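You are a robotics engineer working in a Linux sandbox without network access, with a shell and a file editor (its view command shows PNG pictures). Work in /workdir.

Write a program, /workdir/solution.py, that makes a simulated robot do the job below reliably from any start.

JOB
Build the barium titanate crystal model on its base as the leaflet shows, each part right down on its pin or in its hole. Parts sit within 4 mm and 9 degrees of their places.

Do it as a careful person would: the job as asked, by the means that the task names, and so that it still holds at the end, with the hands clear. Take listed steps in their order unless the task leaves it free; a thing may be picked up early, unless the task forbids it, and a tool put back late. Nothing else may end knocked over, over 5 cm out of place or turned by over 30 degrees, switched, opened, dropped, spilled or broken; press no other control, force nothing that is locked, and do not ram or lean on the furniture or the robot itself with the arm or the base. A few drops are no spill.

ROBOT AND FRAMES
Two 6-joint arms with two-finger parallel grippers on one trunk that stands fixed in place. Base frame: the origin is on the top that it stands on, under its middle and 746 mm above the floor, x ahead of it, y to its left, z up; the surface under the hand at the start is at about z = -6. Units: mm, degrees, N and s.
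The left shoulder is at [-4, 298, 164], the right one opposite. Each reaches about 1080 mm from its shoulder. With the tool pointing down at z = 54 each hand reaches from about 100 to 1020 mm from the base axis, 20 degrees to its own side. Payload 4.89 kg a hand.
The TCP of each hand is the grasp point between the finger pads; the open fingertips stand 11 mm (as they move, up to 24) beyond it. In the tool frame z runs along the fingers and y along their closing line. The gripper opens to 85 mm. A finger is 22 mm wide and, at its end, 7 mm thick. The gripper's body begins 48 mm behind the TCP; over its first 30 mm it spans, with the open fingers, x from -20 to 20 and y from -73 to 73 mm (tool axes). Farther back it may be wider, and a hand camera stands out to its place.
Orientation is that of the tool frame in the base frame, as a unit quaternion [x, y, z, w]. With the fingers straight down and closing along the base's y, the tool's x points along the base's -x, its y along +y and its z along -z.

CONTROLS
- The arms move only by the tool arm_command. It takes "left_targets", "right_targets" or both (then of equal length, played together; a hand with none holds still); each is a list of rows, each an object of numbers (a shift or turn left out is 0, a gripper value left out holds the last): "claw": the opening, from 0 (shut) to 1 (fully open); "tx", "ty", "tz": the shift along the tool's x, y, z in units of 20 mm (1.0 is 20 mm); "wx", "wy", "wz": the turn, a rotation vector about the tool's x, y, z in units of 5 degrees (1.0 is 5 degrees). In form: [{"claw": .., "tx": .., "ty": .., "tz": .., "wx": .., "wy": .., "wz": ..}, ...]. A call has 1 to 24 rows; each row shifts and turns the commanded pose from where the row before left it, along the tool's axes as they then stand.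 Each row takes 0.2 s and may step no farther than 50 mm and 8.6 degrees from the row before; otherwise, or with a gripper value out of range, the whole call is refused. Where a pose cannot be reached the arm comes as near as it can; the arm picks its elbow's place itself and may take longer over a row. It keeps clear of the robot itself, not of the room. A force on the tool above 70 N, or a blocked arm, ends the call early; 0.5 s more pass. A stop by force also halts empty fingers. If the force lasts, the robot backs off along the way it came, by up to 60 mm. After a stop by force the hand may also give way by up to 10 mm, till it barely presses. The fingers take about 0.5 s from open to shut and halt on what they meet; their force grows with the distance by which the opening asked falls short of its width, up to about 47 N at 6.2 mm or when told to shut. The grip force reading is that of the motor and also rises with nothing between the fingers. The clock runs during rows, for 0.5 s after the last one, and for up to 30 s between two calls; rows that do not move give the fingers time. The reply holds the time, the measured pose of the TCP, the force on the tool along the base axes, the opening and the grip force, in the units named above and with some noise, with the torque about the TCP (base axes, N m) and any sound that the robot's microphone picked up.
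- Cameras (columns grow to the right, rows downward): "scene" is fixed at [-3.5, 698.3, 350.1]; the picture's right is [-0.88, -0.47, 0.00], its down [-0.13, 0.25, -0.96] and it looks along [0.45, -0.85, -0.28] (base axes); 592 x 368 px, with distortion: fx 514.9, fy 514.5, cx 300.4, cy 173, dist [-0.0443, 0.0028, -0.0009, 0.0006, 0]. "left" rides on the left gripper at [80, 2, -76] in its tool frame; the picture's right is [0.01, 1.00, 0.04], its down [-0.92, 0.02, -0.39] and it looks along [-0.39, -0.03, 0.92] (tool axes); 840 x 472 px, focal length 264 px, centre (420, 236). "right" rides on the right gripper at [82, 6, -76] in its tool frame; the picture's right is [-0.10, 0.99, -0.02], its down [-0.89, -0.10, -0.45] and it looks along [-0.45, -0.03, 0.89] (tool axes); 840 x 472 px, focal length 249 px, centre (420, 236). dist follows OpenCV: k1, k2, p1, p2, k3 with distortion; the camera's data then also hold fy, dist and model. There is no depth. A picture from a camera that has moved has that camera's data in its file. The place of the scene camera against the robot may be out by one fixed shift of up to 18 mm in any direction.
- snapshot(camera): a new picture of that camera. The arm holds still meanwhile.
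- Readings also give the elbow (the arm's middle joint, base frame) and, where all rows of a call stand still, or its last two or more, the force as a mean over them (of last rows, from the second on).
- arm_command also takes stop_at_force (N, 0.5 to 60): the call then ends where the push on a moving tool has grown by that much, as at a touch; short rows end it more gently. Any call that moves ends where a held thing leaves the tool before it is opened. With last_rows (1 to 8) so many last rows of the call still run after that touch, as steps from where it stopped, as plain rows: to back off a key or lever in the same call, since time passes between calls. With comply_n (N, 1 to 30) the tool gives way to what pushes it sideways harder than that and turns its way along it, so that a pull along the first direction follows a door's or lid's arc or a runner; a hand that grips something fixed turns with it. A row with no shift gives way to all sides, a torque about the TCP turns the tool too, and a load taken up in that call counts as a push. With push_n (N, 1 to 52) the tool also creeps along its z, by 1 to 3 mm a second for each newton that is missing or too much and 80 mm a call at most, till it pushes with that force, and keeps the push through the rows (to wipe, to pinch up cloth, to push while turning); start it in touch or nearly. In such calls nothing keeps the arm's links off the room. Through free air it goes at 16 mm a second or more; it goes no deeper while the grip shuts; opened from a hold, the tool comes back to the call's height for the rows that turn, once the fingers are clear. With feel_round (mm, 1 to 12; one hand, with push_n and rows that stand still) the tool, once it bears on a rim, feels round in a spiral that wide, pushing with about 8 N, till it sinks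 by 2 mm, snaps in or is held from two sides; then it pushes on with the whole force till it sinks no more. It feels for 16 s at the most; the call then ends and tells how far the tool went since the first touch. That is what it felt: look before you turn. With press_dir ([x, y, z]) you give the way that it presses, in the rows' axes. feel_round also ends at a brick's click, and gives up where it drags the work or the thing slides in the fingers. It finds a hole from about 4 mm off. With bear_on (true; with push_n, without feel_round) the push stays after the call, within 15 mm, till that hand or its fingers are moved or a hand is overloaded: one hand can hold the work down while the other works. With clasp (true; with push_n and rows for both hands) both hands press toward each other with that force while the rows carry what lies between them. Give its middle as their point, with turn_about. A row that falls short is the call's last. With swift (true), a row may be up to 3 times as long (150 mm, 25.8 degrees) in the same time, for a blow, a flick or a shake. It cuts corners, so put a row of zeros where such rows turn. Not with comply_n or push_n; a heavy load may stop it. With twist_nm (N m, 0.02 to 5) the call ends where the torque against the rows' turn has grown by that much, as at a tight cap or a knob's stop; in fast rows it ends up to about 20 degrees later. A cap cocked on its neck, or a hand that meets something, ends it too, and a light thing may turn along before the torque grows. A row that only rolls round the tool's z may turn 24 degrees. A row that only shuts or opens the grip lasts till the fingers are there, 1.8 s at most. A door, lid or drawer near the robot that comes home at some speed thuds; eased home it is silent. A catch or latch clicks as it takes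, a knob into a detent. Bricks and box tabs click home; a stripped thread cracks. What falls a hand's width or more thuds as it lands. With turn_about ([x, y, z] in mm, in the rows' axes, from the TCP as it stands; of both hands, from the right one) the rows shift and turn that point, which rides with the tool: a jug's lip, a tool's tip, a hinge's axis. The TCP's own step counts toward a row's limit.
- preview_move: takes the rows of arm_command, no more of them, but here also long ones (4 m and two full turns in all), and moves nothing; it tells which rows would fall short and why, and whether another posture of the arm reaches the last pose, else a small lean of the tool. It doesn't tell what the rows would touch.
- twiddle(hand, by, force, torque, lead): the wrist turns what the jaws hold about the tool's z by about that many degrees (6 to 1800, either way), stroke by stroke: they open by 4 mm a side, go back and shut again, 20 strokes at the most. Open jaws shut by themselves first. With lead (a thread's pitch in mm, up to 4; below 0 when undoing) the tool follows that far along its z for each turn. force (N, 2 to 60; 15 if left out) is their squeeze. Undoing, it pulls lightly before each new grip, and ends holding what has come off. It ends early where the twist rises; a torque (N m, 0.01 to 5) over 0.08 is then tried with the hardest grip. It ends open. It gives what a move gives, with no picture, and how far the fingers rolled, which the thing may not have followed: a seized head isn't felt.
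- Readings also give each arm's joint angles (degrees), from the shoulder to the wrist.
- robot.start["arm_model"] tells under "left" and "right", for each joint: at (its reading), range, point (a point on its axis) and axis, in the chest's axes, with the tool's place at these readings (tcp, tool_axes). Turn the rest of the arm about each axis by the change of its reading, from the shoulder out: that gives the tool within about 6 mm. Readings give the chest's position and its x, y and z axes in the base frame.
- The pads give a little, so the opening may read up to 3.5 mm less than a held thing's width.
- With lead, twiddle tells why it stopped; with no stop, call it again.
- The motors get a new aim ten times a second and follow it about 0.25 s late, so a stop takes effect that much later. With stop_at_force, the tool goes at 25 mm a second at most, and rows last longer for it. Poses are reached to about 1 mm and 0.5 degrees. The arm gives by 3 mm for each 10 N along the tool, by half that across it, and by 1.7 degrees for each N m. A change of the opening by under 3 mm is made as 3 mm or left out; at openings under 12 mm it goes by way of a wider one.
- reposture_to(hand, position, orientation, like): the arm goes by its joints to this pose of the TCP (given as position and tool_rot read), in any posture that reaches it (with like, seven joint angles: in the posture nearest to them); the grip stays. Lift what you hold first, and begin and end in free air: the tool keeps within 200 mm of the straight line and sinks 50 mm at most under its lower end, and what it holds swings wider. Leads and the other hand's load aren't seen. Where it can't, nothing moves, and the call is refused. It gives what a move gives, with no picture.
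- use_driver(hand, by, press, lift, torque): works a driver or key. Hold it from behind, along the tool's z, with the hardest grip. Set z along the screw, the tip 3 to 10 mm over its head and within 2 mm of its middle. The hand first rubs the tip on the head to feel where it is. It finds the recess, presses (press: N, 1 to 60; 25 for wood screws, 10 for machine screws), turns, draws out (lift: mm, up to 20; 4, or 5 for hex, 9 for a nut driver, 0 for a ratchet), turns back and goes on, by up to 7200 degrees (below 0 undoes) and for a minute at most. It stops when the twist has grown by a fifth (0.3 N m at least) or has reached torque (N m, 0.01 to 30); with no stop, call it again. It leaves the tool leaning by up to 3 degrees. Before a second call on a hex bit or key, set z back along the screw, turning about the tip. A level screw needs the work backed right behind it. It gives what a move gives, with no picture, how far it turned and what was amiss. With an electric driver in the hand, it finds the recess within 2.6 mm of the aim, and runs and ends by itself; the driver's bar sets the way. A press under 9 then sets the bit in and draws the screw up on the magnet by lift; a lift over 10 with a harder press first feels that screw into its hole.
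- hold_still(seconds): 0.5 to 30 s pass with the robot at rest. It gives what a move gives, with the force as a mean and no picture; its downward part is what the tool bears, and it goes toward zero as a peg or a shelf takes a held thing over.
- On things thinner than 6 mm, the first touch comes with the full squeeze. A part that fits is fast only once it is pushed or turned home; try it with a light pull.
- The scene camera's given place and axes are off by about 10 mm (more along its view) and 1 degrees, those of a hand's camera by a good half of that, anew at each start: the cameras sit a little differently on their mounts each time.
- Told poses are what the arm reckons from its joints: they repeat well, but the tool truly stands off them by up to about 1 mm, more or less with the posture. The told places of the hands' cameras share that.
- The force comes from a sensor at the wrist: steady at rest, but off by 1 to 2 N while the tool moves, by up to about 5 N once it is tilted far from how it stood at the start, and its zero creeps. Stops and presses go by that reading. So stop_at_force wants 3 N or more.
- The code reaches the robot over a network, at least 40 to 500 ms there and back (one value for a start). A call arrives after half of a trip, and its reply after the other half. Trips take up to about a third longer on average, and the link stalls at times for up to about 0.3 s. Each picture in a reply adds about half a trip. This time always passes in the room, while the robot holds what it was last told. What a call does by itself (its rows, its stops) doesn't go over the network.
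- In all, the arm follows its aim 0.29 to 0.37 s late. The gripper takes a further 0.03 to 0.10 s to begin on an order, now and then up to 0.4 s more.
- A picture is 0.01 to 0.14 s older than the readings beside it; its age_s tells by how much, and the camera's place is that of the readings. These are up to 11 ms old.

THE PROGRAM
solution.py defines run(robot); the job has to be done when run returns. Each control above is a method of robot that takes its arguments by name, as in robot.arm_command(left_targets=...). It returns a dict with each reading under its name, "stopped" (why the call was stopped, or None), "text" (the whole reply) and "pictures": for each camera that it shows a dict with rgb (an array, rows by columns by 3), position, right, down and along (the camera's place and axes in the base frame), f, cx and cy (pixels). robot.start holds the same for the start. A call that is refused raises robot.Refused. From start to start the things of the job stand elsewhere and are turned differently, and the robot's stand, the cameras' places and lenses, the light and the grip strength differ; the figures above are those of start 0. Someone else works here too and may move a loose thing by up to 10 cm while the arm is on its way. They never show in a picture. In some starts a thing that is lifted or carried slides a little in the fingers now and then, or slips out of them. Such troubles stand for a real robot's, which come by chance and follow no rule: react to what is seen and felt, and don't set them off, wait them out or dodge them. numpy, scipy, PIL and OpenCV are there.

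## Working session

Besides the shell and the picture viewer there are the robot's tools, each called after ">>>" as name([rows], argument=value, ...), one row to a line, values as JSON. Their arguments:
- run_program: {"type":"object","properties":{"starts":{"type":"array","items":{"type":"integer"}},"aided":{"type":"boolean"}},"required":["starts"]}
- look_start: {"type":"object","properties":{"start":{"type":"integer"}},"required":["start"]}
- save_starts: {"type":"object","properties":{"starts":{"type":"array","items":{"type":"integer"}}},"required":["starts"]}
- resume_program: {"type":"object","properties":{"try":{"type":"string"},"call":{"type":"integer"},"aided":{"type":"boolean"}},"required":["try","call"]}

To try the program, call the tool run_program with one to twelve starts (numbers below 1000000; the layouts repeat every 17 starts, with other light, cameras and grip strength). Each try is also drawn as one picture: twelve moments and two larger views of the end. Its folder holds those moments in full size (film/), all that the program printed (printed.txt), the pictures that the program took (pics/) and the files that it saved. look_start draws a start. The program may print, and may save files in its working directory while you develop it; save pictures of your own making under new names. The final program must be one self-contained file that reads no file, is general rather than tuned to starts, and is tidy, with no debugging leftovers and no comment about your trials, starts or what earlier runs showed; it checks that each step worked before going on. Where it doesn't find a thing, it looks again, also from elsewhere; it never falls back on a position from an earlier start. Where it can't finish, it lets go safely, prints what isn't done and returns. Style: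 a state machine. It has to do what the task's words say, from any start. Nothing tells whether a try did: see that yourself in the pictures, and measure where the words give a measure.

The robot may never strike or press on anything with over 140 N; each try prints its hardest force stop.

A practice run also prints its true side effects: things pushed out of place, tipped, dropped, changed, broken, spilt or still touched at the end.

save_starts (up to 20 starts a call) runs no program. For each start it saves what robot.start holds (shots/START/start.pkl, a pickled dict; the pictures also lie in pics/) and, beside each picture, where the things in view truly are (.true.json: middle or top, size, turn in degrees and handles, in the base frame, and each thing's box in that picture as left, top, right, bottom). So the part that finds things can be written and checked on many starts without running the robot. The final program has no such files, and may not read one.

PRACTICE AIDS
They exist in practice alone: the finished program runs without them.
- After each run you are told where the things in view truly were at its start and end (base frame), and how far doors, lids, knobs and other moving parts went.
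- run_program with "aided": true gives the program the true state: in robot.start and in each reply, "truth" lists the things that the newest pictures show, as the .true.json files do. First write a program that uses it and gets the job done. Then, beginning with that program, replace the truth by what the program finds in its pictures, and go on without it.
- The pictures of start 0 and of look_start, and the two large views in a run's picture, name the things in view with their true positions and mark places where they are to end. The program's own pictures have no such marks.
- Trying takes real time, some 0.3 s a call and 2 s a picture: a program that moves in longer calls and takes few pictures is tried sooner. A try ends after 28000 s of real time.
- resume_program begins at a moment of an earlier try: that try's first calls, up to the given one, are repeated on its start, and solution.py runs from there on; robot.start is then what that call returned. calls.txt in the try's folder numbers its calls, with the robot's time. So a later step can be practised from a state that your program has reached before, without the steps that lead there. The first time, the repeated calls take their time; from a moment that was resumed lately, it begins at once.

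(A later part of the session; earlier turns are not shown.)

View /workdir/tmp/a.png

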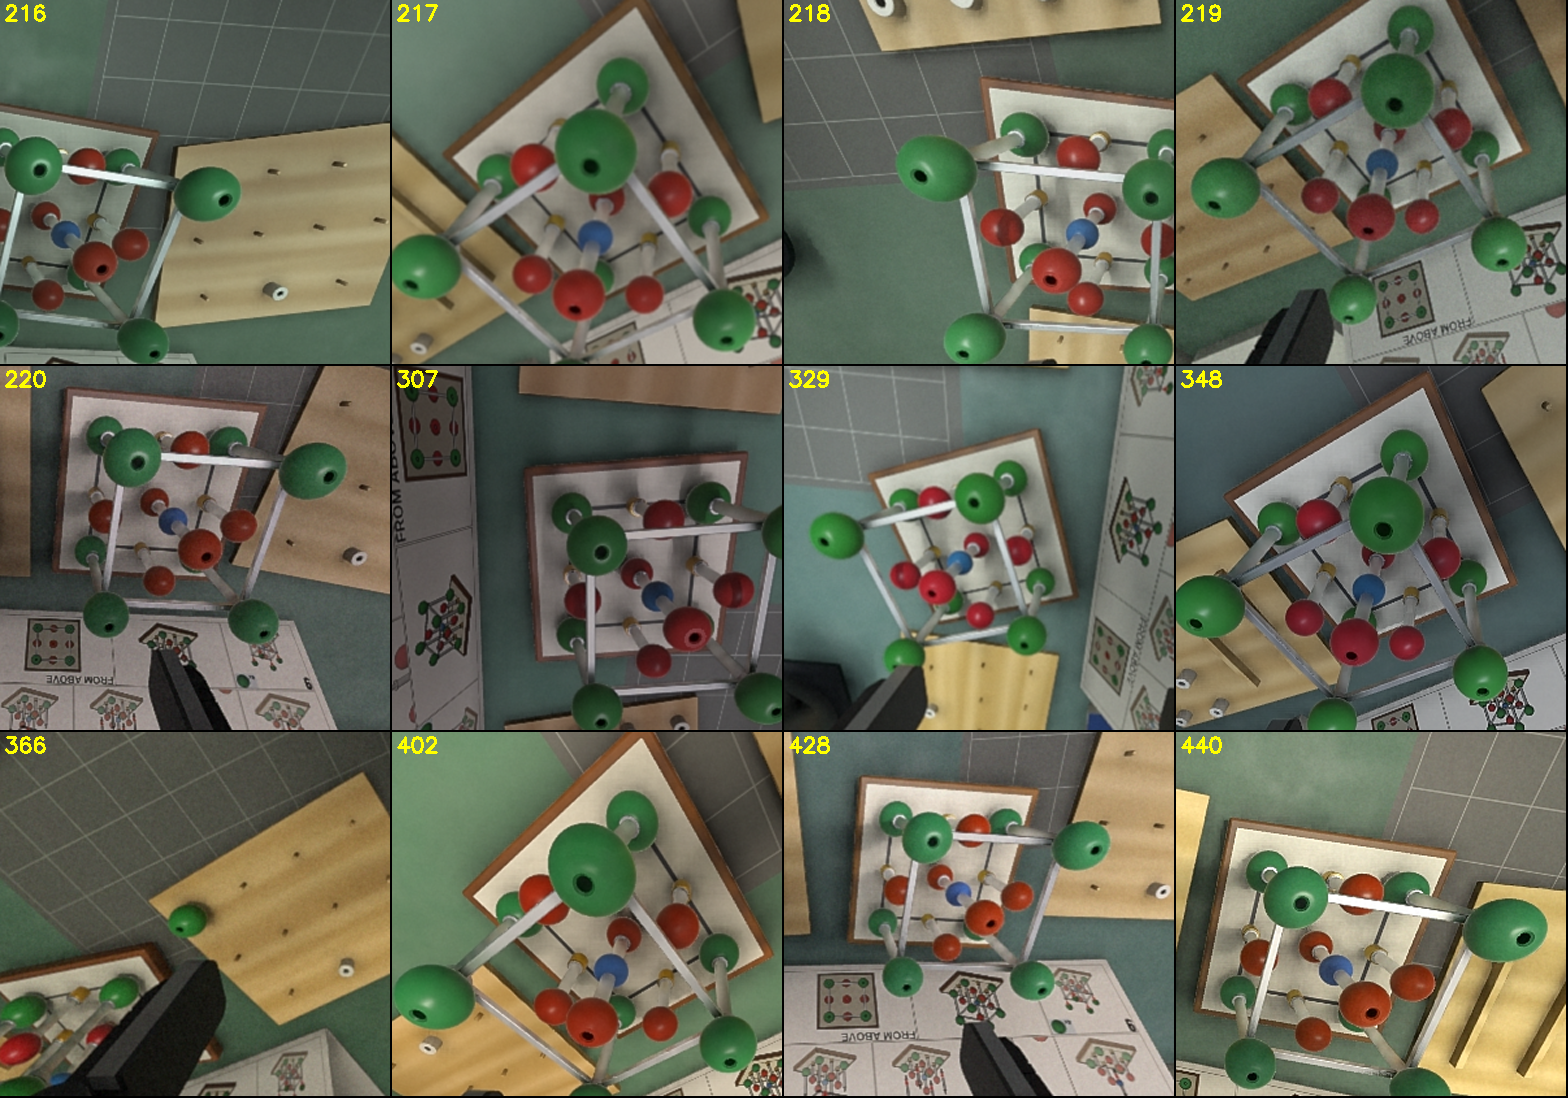

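```bash
cd /workdir && ls runs/027_start366 && head -5 runs/027_start366/calls.txt | cut -c1-300 && grep -n -i "stop\|left the\|block" runs/027_start366/calls.txt | cut -c1-260 | head -20; wc -l dev/src/*
```

```text
calls.txt
film
film.png
pics
printed.txt
solution.py
1 1.1 s arm_command
2 2.8 s arm_command
3 5.2 s arm_command
4 8.1 s arm_command
5 8.3 s snapshot
   105 dev/src/10_geom.py
   142 dev/src/20_view.py
   322 dev/src/30_solids.py
   102 dev/src/35_gripper.py
   158 dev/src/40_fit.py
   338 dev/src/50_find.py
   166 dev/src/60_arm.py
   333 dev/src/70_rig.py
   190 dev/src/80_grasp.py
   402 dev/src/90_job.py
  2258 total
```

```bash
cd /workdir && cat dev/src/90_job*
```

```text
# ---------------------------------------------------------------- the job

class State(Enum):
    PREPARE = auto()
    SURVEY = auto()
    APPROACH = auto()
    GRASP = auto()
    CARRY = auto()
    ALIGN = auto()
    INSERT = auto()
    RELEASE = auto()
    LAY_DOWN = auto()
    SHOVE = auto()
    UNDO = auto()
    RECOVER = auto()
    INSPECT = auto()
    FINISH = auto()
    DONE = auto()


class Builder:
    """The state machine. Each state is a method that does its step, checks it and names the next state."""
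    PATIENCE, ATTEMPTS = 14, 4
    TOUCH, PUSH, STANDOFF = 5.0, 9.0, 20.0

    def __init__(self, robot):
        self.robot, self.scene = robot, Scene()
        self.rig = Rig(robot, self.scene)
        self.prepared, self.to_survey, self.to_search, self.early_views = False, [], [], []
        self.setbacks = self.attempts = self.inspections = 0
        self.seat = self.hand = self.plan = self.target = None

    def run(self):
        state = State.PREPARE
        while state is not State.DONE and self.setbacks <= self.PATIENCE + self.ATTEMPTS:
            note("==", state.name, len(self.scene.placed), checkpoint(self, state))
            try:
                state = getattr(self, state.name.lower())()
            except (Setback, self.robot.Refused, ValueError) as trouble:
                note("!!", trouble, traceback.format_exc() if isinstance(trouble, ValueError) else "")
                print(f"{state.name.lower()}: {trouble}")
                self.setbacks += 1
                state = state if state is State.FINISH else State.RECOVER
            self.rig.variety = 15.0 * np.clip(self.setbacks - 1, 0, 4)
            if self.setbacks > self.PATIENCE and state is not State.DONE:
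                state = State.FINISH
        missing = [seat.kind.name for seat in SEATS if seat not in self.scene.placed]
        print("Not fitted: " + ", ".join(missing) if missing else "The model is built.")

    def prepare(self):
        """Find the base, the trays and the surroundings, and calibrate both cameras on the base."""
        rig = self.rig
        for hand in rig.hands:
            rig.drive(hand, hand.leg(hand.aim, hand.aim.moved((350 - hand.aim.origin[2]) * UP).opened(MAX_WIDTH)))
        ahead, aside = ((340, -40), (420, -20), (340, 60))[self.setbacks % 3]
        for hand in rig.hands:
            post = Gripper([ahead, aside + 240 * hand.sign, 345], tool_axes(0, 8), MAX_WIDTH)
            rig.drive(hand, hand.leg(hand.aim, post))
        overviews = [rig.picture(hand) for hand in rig.hands]
        base, score = find_base(overviews, np.array([ahead, aside, 15.0]), 330, np.arange(0.9, 1.07, 0.04))
        if score < 0.6:
            raise Setback("the base is not to be seen")
        for overview in overviews:
            overview.mount.gains = plate_gains(base, [overview])
            overview.balance()
        for hand, overview in zip(rig.hands, overviews):
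            self.lay_out(base, overviews)
            base = self.calibrate(hand, base, overview)
        self.lay_out(base, overviews)
        self.prepared, self.setbacks = True, 0
        self.search()
        return State.SURVEY

    def lay_out(self, base, overviews):
        scene = self.scene
        scene.base, scene.room = base, find_room(overviews, base)
        beside = base.at(UP * (TRAY_HEIGHT - BASE_HEIGHT))
        scene.trays = [find_tray([view], beside + 290 * heading(side), 310, base.scale, [base])[0]
                       for side, view in zip((90, -90), overviews)]
        note("layout", base.origin, base.scale, [tray.origin for tray in scene.trays])

    def calibrate(self, hand, base, overview):
        views = [overview]
        for yaw, pitch, out in ((-70, -15, 30), (-25, 25, 40), (20, -25, 10), (70, 10, 50),
                                (40, 20, 20), (0, -20, -20), (-45, 0, 0), (0, 10, -10)):
            place = base.origin + out * heading(hand.sign * yaw) + 150 * UP
            pose = Gripper(place, tool_axes(hand.sign * yaw, pitch), MAX_WIDTH)
            if self.rig.roomy(hand, pose) and self.rig.try_move(hand, pose):
                views.append(self.rig.picture(hand))
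            if len(views) > 4:
                found = calibrate(calibrate(base, views).thing, views)
                note("calibrated", found.support, found.count, found.thing.origin, found.thing.scale, hand.mount.error)
                if found.support > 0.85 and found.count > 4:
                    hand.mount.gains = plate_gains(found.thing, views)
                    overview.balance()
                    return found.thing
        raise Setback(f"the {hand.side} camera can't be calibrated")

    def search(self, *places):
        """Plan to survey some places, and then the trays, the base and the mat for as long as a part is missing."""
        base, trays = self.scene.base.origin, [tray.origin for tray in self.scene.trays]
        mat = [base + [x, side * y, 0] for x, y in ((-200, 130), (190, 320), (0, 480)) for side in (1, -1)]
        self.to_survey += places
        self.to_search = [*trays, base, *mat]

    def survey(self):
        """Look at the next planned place from all sides, and note the tray and the loose parts there."""
        scene = self.scene
        if not scene.lacking():
            self.to_search, scene.first_views = [], self.early_views
        if not self.to_survey + self.to_search:
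            return State.APPROACH
        centre = scene.ground((self.to_survey + self.to_search)[0])
        self.to_survey, self.to_search = ([place for place in places if norm((place - centre)[:2]) > 40]
                                          for places in (self.to_survey, self.to_search))
        views = self.rig.look_around(centre, 30.0 * (self.setbacks % 3))
        if len(views) > 1:
            scene.review(views, centre)
        if self.hand is None:
            self.early_views += views
        note(centre, len(views), [(type(t).__name__, round(bearing(t.axes[:, 0]))) for t in scene.trays], "lacking", [k.name for k in scene.lacking()], "tilted", *(f"{p.kind.name} {p.origin} {p.tilt:.1f};" for p in scene.loose if p.tilt > 4))
        return State.SURVEY

    def can_seat(self, hand, part, pose):
        """Whether a part so gripped can go straight to the next seat. A ball that has rolled is first set upright."""
        return (part.kind is self.seat.kind and (part.stands or not part.kind.drilled) and not self.scene.strays(part)
                and any(seatings(self.rig, hand, part, pose, self.scene.seated(self.seat))))

    def approach(self):
        """Choose a wanted part, or else one that is in its way, go over it and make sure that all is as it was."""
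        rig, scene = self.rig, self.scene
        self.seat = scene.next_seat()
        if self.seat is None:
            return State.INSPECT
        choices = [scene.wanted(), *([part] for part in scene.in_the_way())]
        for plan in chain.from_iterable(islice(grasps(rig, parts, self.can_seat), 60) for parts in choices):
            hand, part, pose = plan[:3]
            high = max(HOVER, scene.base.table + 175 - pose.origin[2])
            if rig.try_move(hand, pose, above=high):
                break
        else:
            return State.UNDO if self.setbacks > 3 and self.boxed_in() else State.SHOVE
        self.hand = hand
        for height in [high, HOVER] if high > HOVER + 30 else [high]:
            if height != high:
                rig.drive(hand, hand.leg(hand.aim, pose.moved(height * UP)))
            view = rig.picture(hand)
            lean = 1.5 if part.stands and part.kind.shafts else 0.3
            found = seek(part, [view], scene.things(part), [2, 2, 0.3, lean, lean, 1], part.centre)
            note("sighted", part.kind.name, found.thing.centre - part.centre, found.support, found.count, tool_yaw(pose.axes), pose.axis, pose.width)
            gone = [part] if found.support < 0.33 else scene.gone(view) if self.setbacks < 2 else []
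            if gone:
                if gone[0] is part and self.setbacks:
                    scene.loose.remove(part)
                self.search(gone[0].centre)
                raise Setback(f"a {gone[0].kind.name} is no longer where it was")
            pose = pose.carried(part, found.thing)
            scene.loose[scene.loose.index(part)] = part = found.thing
        self.plan = plan._replace(part=part, pose=pose)
        return State.GRASP

    def reach_down(self, hand, part, pose, shallow):
        """Lower the fingers beside a part. For a shallow pose they feel for the ground and stay just above it."""
        over, near, low = (pose.moved(height * UP) for height in (hand.aim.origin[2] - pose.origin[2] - 3, 12, -6))
        last = hand.leg(near, low, 1.3) if shallow else hand.leg(near, pose, 4)
        touched = not hand.follow([off_columns(over), *hand.leg(over, near, 20), *last], stop_at_force=self.TOUCH)
        if touched and hand.gripper.origin[2] > pose.origin[2] + 1.5:
            hand.rise(HOVER)
            self.search(part.centre)
            raise Setback(f"the fingers met something beside the {part.kind.name}")
        if touched:
            hand.rise(1.5 + max(hand.force[2], 0) * GIVE)

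    def shove(self):
        """Push a lying part, round which the fingers find no room, gently to where they do."""
        scene, parts = self.scene, self.scene.wanted()
        for hand, part, pose, shift in islice(shoves(self.rig, parts), 30):
            if self.rig.try_move(hand, pose, above=HOVER):
                note("shove", part.kind.name, part.centre, shift)
                self.reach_down(hand, part, pose, shallow=True)
                scene.loose.remove(part)
                self.search(part.centre + shift)
                hand.go(hand.aim.moved(shift), 5, stop_at_force=self.TOUCH)
                hand.go(hand.aim.moved(-4 * unit(shift)), 2)
                hand.rise(HOVER)
                self.setbacks += 1
                return State.SURVEY
        if self.boxed_in():
            return State.UNDO
        scene.loose = [part for part in scene.loose if part not in parts or part.stands]
        self.search(*(part.centre for part in parts))
        raise Setback(f"no {(parts or [self.seat])[0].kind.name} is within reach")

    def boxed_in(self):
        """Whether it is the model that keeps the hands from a stray part, and no step is being undone yet."""
        scene, bare = self.scene, copy(self.rig)
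        bare.scene = copy(scene)
        bare.scene.placed = {}
        return (bool(scene.placed) and not any(scene.sits(part, self.seat) for part in scene.loose)
                and (any(grasps(bare, scene.strays(), lambda *grip: True)) or any(shoves(bare, scene.strays()))))

    def undo(self):
        """Give up the last step, so that its part is taken off the model again."""
        self.scene.unseat(max(self.scene.placed, key=SEATS.index))
        return State.APPROACH

    def grasp(self):
        """Come down round the part, shut the fingers and draw it straight up."""
        hand, part, pose, _, shallow = self.plan
        self.reach_down(hand, part, pose, shallow)
        hand.open_to(0)
        hand.take(head_up(part, hand.gripper))
        self.scene.loose.remove(part)
        self.attempts = 0 if self.can_seat(hand, hand.load(), hand.gripper) else self.ATTEMPTS
        self.check_hold()
        hand.go(hand.aim.moved(28 * (part.axis if part.stands and part.kind.shafts else UP)), 12)
        self.check_hold()
        return State.LAY_DOWN if self.attempts else State.CARRY

    def holding(self):
        hand = self.hand
        return bool(hand and hand.hold) and hand.gripper.width > 1.5

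    def check_hold(self):
        if not self.holding():
            raise Setback(f"the {self.plan.part.kind.name} is not in the fingers")

    def carry(self):
        """Bring the part over its seat."""
        hand = self.hand
        for pose in seatings(self.rig, hand, hand.load(), hand.gripper, self.scene.seated(self.seat)):
            if self.rig.try_move(hand, pose, above=self.seat.entry + self.STANDOFF):
                self.check_hold()
                return State.ALIGN
        return State.LAY_DOWN

    def stereo(self, part, elsewhere=False):
        """Views of a part near the model from both hands, made to agree on where the base is."""
        scene = self.scene
        views = [self.rig.watch(self.hand, part, elsewhere), self.rig.picture(self.hand)]
        theirs, own = (fit_base(scene.base, view, [*scene.things(scene.base), part]) for view in views)
        note("base", own.thing.origin - scene.base.origin, own.support, own.count, theirs.thing.origin - scene.base.origin, theirs.support, theirs.count)
        if theirs.support < 0.55:
            raise Setback("the base can't be made out")
        if own.support < 0.55:
            own = theirs
        views[0].offset = own.thing.origin - theirs.thing.origin
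        scene.move_base(own.thing)
        return views

    def see_load(self, *guesses):
        """Measure how the part sits in the fingers, in which it may have slid. Gives the views."""
        hand, part, solids = self.hand, self.hand.load(), self.scene.things()
        views, axes, pads = self.stereo(part), hand.gripper.axes, hand.gripper.at(10 * UP)

        def merit(found):
            return found.support * found.count / (found.count + 20)

        def best_of(starts, doubt):
            return max((seek(start, views, solids, doubt, pads, axes) for start in starts), key=merit)

        if part.kind.drilled:
            guesses += (fit(part, views, solids, [5, 0.5, 5, 0, 0, 0], pads, axes, (14, 7, 3)).thing,)
        found = best_of([part, *guesses], [1.5, 0.5, 1.5, 1, 2, 1])
        if found.support < 0.58 or self.attempts:
            note("poor", found.support)
            views = views[:1] + self.stereo(part, elsewhere=True)
            slid = [part.moved(axes @ [aside, 0, along], turn(angle * axes[:, 1]), pads)
                    for along in range(-42, 19, 12) for aside in (-5, 5)
                    for angle in ((0,) if part.kind.drilled else (0, -15, 15, -32, 32))]
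            found = best_of([part, *guesses], [1.5, 0.5, 1.5, 1, 2, 1])
            other = best_of([best_of(slid, [3, 0.7, 5, 2, 7, 2]).thing], [1, 0.5, 1, 1, 1.5, 1])
            found = other if merit(other) > merit(found) + 0.05 else found
        note("load", (found.thing.origin - part.origin) @ hand.gripper.axes, rotvec_of(swing(part.axis, found.thing.axis)) @ hand.gripper.axes, found.support, found.count)
        if found.support < SURE:
            raise Setback(f"the {part.kind.name} can't be made out in the fingers")
        hand.take(found.thing)
        return views

    def true_seat(self, views):
        """The part as it is to enter its seat, by where the holes or tips that take it really are."""
        scene, goal = self.scene, self.scene.seated(self.seat)
        mouths = goal.feet() + self.seat.entry * goal.scale * UP
        shifts = np.zeros_like(mouths)
        play = 1.0 if goal.kind is GREEN else 3.0  # the frame steadies the tips that take the green balls
        for (index, mouth), bearer in product(enumerate(mouths), scene.placed.values()):
            if norm(bearer.level(bearer.kind.length) - mouth) < 6:
                found = seek(bearer, views, [*scene.things(bearer), self.hand.load()], [0.5, 0.5, 0.5, 1, 1, 0])
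                note("bearer", found.thing.level(bearer.kind.length) - mouth, found.thing.tilt, found.support, found.count)
                if found.support > SURE:
                    top = found.thing.centre if bearer.kind.drilled else found.thing.level(bearer.kind.length)
                    shifts[index, :2] = (top - mouth)[:2].clip(-play, play)
        arms = goal.feet() - goal.origin
        spin = np.degrees(np.cross(arms, shifts).sum(0) / max((arms ** 2).sum(), 1))
        return goal.moved(shifts.mean(0), turn(spin))

    def align(self):
        """Measure part and seat, and work out the pose in which the one sits in the other."""
        hand = self.hand
        goal = self.true_seat(self.see_load())
        self.target = seating_pose(hand.load(), hand.gripper, goal)
        over = self.target.moved((self.seat.entry + self.STANDOFF) * UP)
        if norm(over.origin - hand.aim.origin) > 8 or hand.load().tilt > 6:
            raise Setback(f"the {goal.kind.name} is not over its seat")
        return State.INSERT

    def lower(self, target, entry):
        """Lower the held part gently until it bears. If it bears too high, feel round for the hole."""
        hand = self.hand
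        over, near, under = (target.moved(height * UP) for height in (entry + 12, entry + 3, -3))
        hand.follow([*hand.leg(hand.aim, over, 10), near, *hand.leg(near, under, 2.2)], stop_at_force=self.PUSH)
        note("depth0", hand.gripper.origin - target.origin)
        if entry and 2.5 < hand.gripper.origin[2] - target.origin[2] < entry + 4 and self.holding():
            hand.follow([hand.aim] * 2, push_n=self.PUSH * (1 + self.attempts), feel_round=3,
                        press_dir=(-UP @ hand.aim.axes).tolist())
            hand.track(1.0)
            note("depth", hand.gripper.origin - target.origin)
        self.check_hold()

    def insert(self):
        """Put the part into its seat, and see that it is right down."""
        self.lower(self.target, self.seat.entry)
        self.see_load(self.scene.seated(self.seat))
        if not self.scene.sits(self.hand.load(), self.seat):
            raise Setback(f"the {self.seat.kind.name} did not go right down")
        return State.RELEASE

    def let_go(self):
        hand = self.hand
        part, hand.hold = hand.load(), None
        hand.open_to(parted(hand.gripper, part, max(hand.gripper.width, self.plan.width)).width)
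        hand.rise(HOVER, 20)

    def release(self):
        """Let go, draw the hand up and see that the part has stayed."""
        scene, seat = self.scene, self.seat
        scene.placed[seat] = scene.seated(seat)
        self.let_go()
        if not scene.shows(seat, self.stereo(scene.placed[seat])):
            scene.unseat(seat)
            self.search(scene.base.origin)
            raise Setback(f"the {seat.kind.name} is not seen in its seat")
        self.setbacks = 0
        return State.APPROACH

    def lay_down(self):
        """Leave the held part on a tray, upright if that can be done, or else on whatever is under it."""
        hand = self.hand
        for pose, entry in chain(restings(self.rig, hand, hand.load(), hand.gripper), layings(self.rig, hand)):
            if self.rig.try_move(hand, pose, above=entry + self.STANDOFF):
                self.lower(pose, entry)
                break
        else:
            hand.go(hand.aim.moved((self.scene.base.table - hand.aim.origin[2]) * UP), 3, stop_at_force=self.TOUCH)
            self.setbacks += 1
        self.setbacks += not self.scene.strays()
        self.scene.loose.append(hand.load())
        self.search(hand.load().centre)
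        self.let_go()
        return State.SURVEY

    def recover(self):
        """Get clear after a setback, and pick the job up again."""
        hand = self.hand
        self.rig.pause()
        if not self.prepared:
            return State.PREPARE
        while self.rig.halts:
            self.search(self.rig.halts.pop())
        if self.holding():
            hand.rise(25)
            self.attempts += 1
            return State.LAY_DOWN if self.to_survey or self.attempts >= self.ATTEMPTS else State.CARRY
        if hand and hand.hold:
            self.search(hand.load().centre)
            hand.hold = None
            hand.rise(HOVER)
        return State.SURVEY

    def inspect(self):
        """Look the finished model over, and go back to any part that is not in its seat."""
        scene = self.scene
        views = self.rig.look_around(scene.base.at(40 * UP))
        scene.follow_base(views)
        amiss = [seat for seat in SEATS if not scene.shows(seat, views)]
        for seat in amiss:
            scene.unseat(seat)
        self.inspections += 1
        self.search(scene.base.origin)
        return State.SURVEY if amiss and self.inspections < 3 else State.FINISH

    def finish(self):
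        """Put down what is still held, and draw both hands clear."""
        if self.holding():
            self.lay_down()
        for hand in self.rig.hands:
            self.rig.withdraw(hand)
        return State.DONE


def run(robot):
    Builder(robot).run()
```

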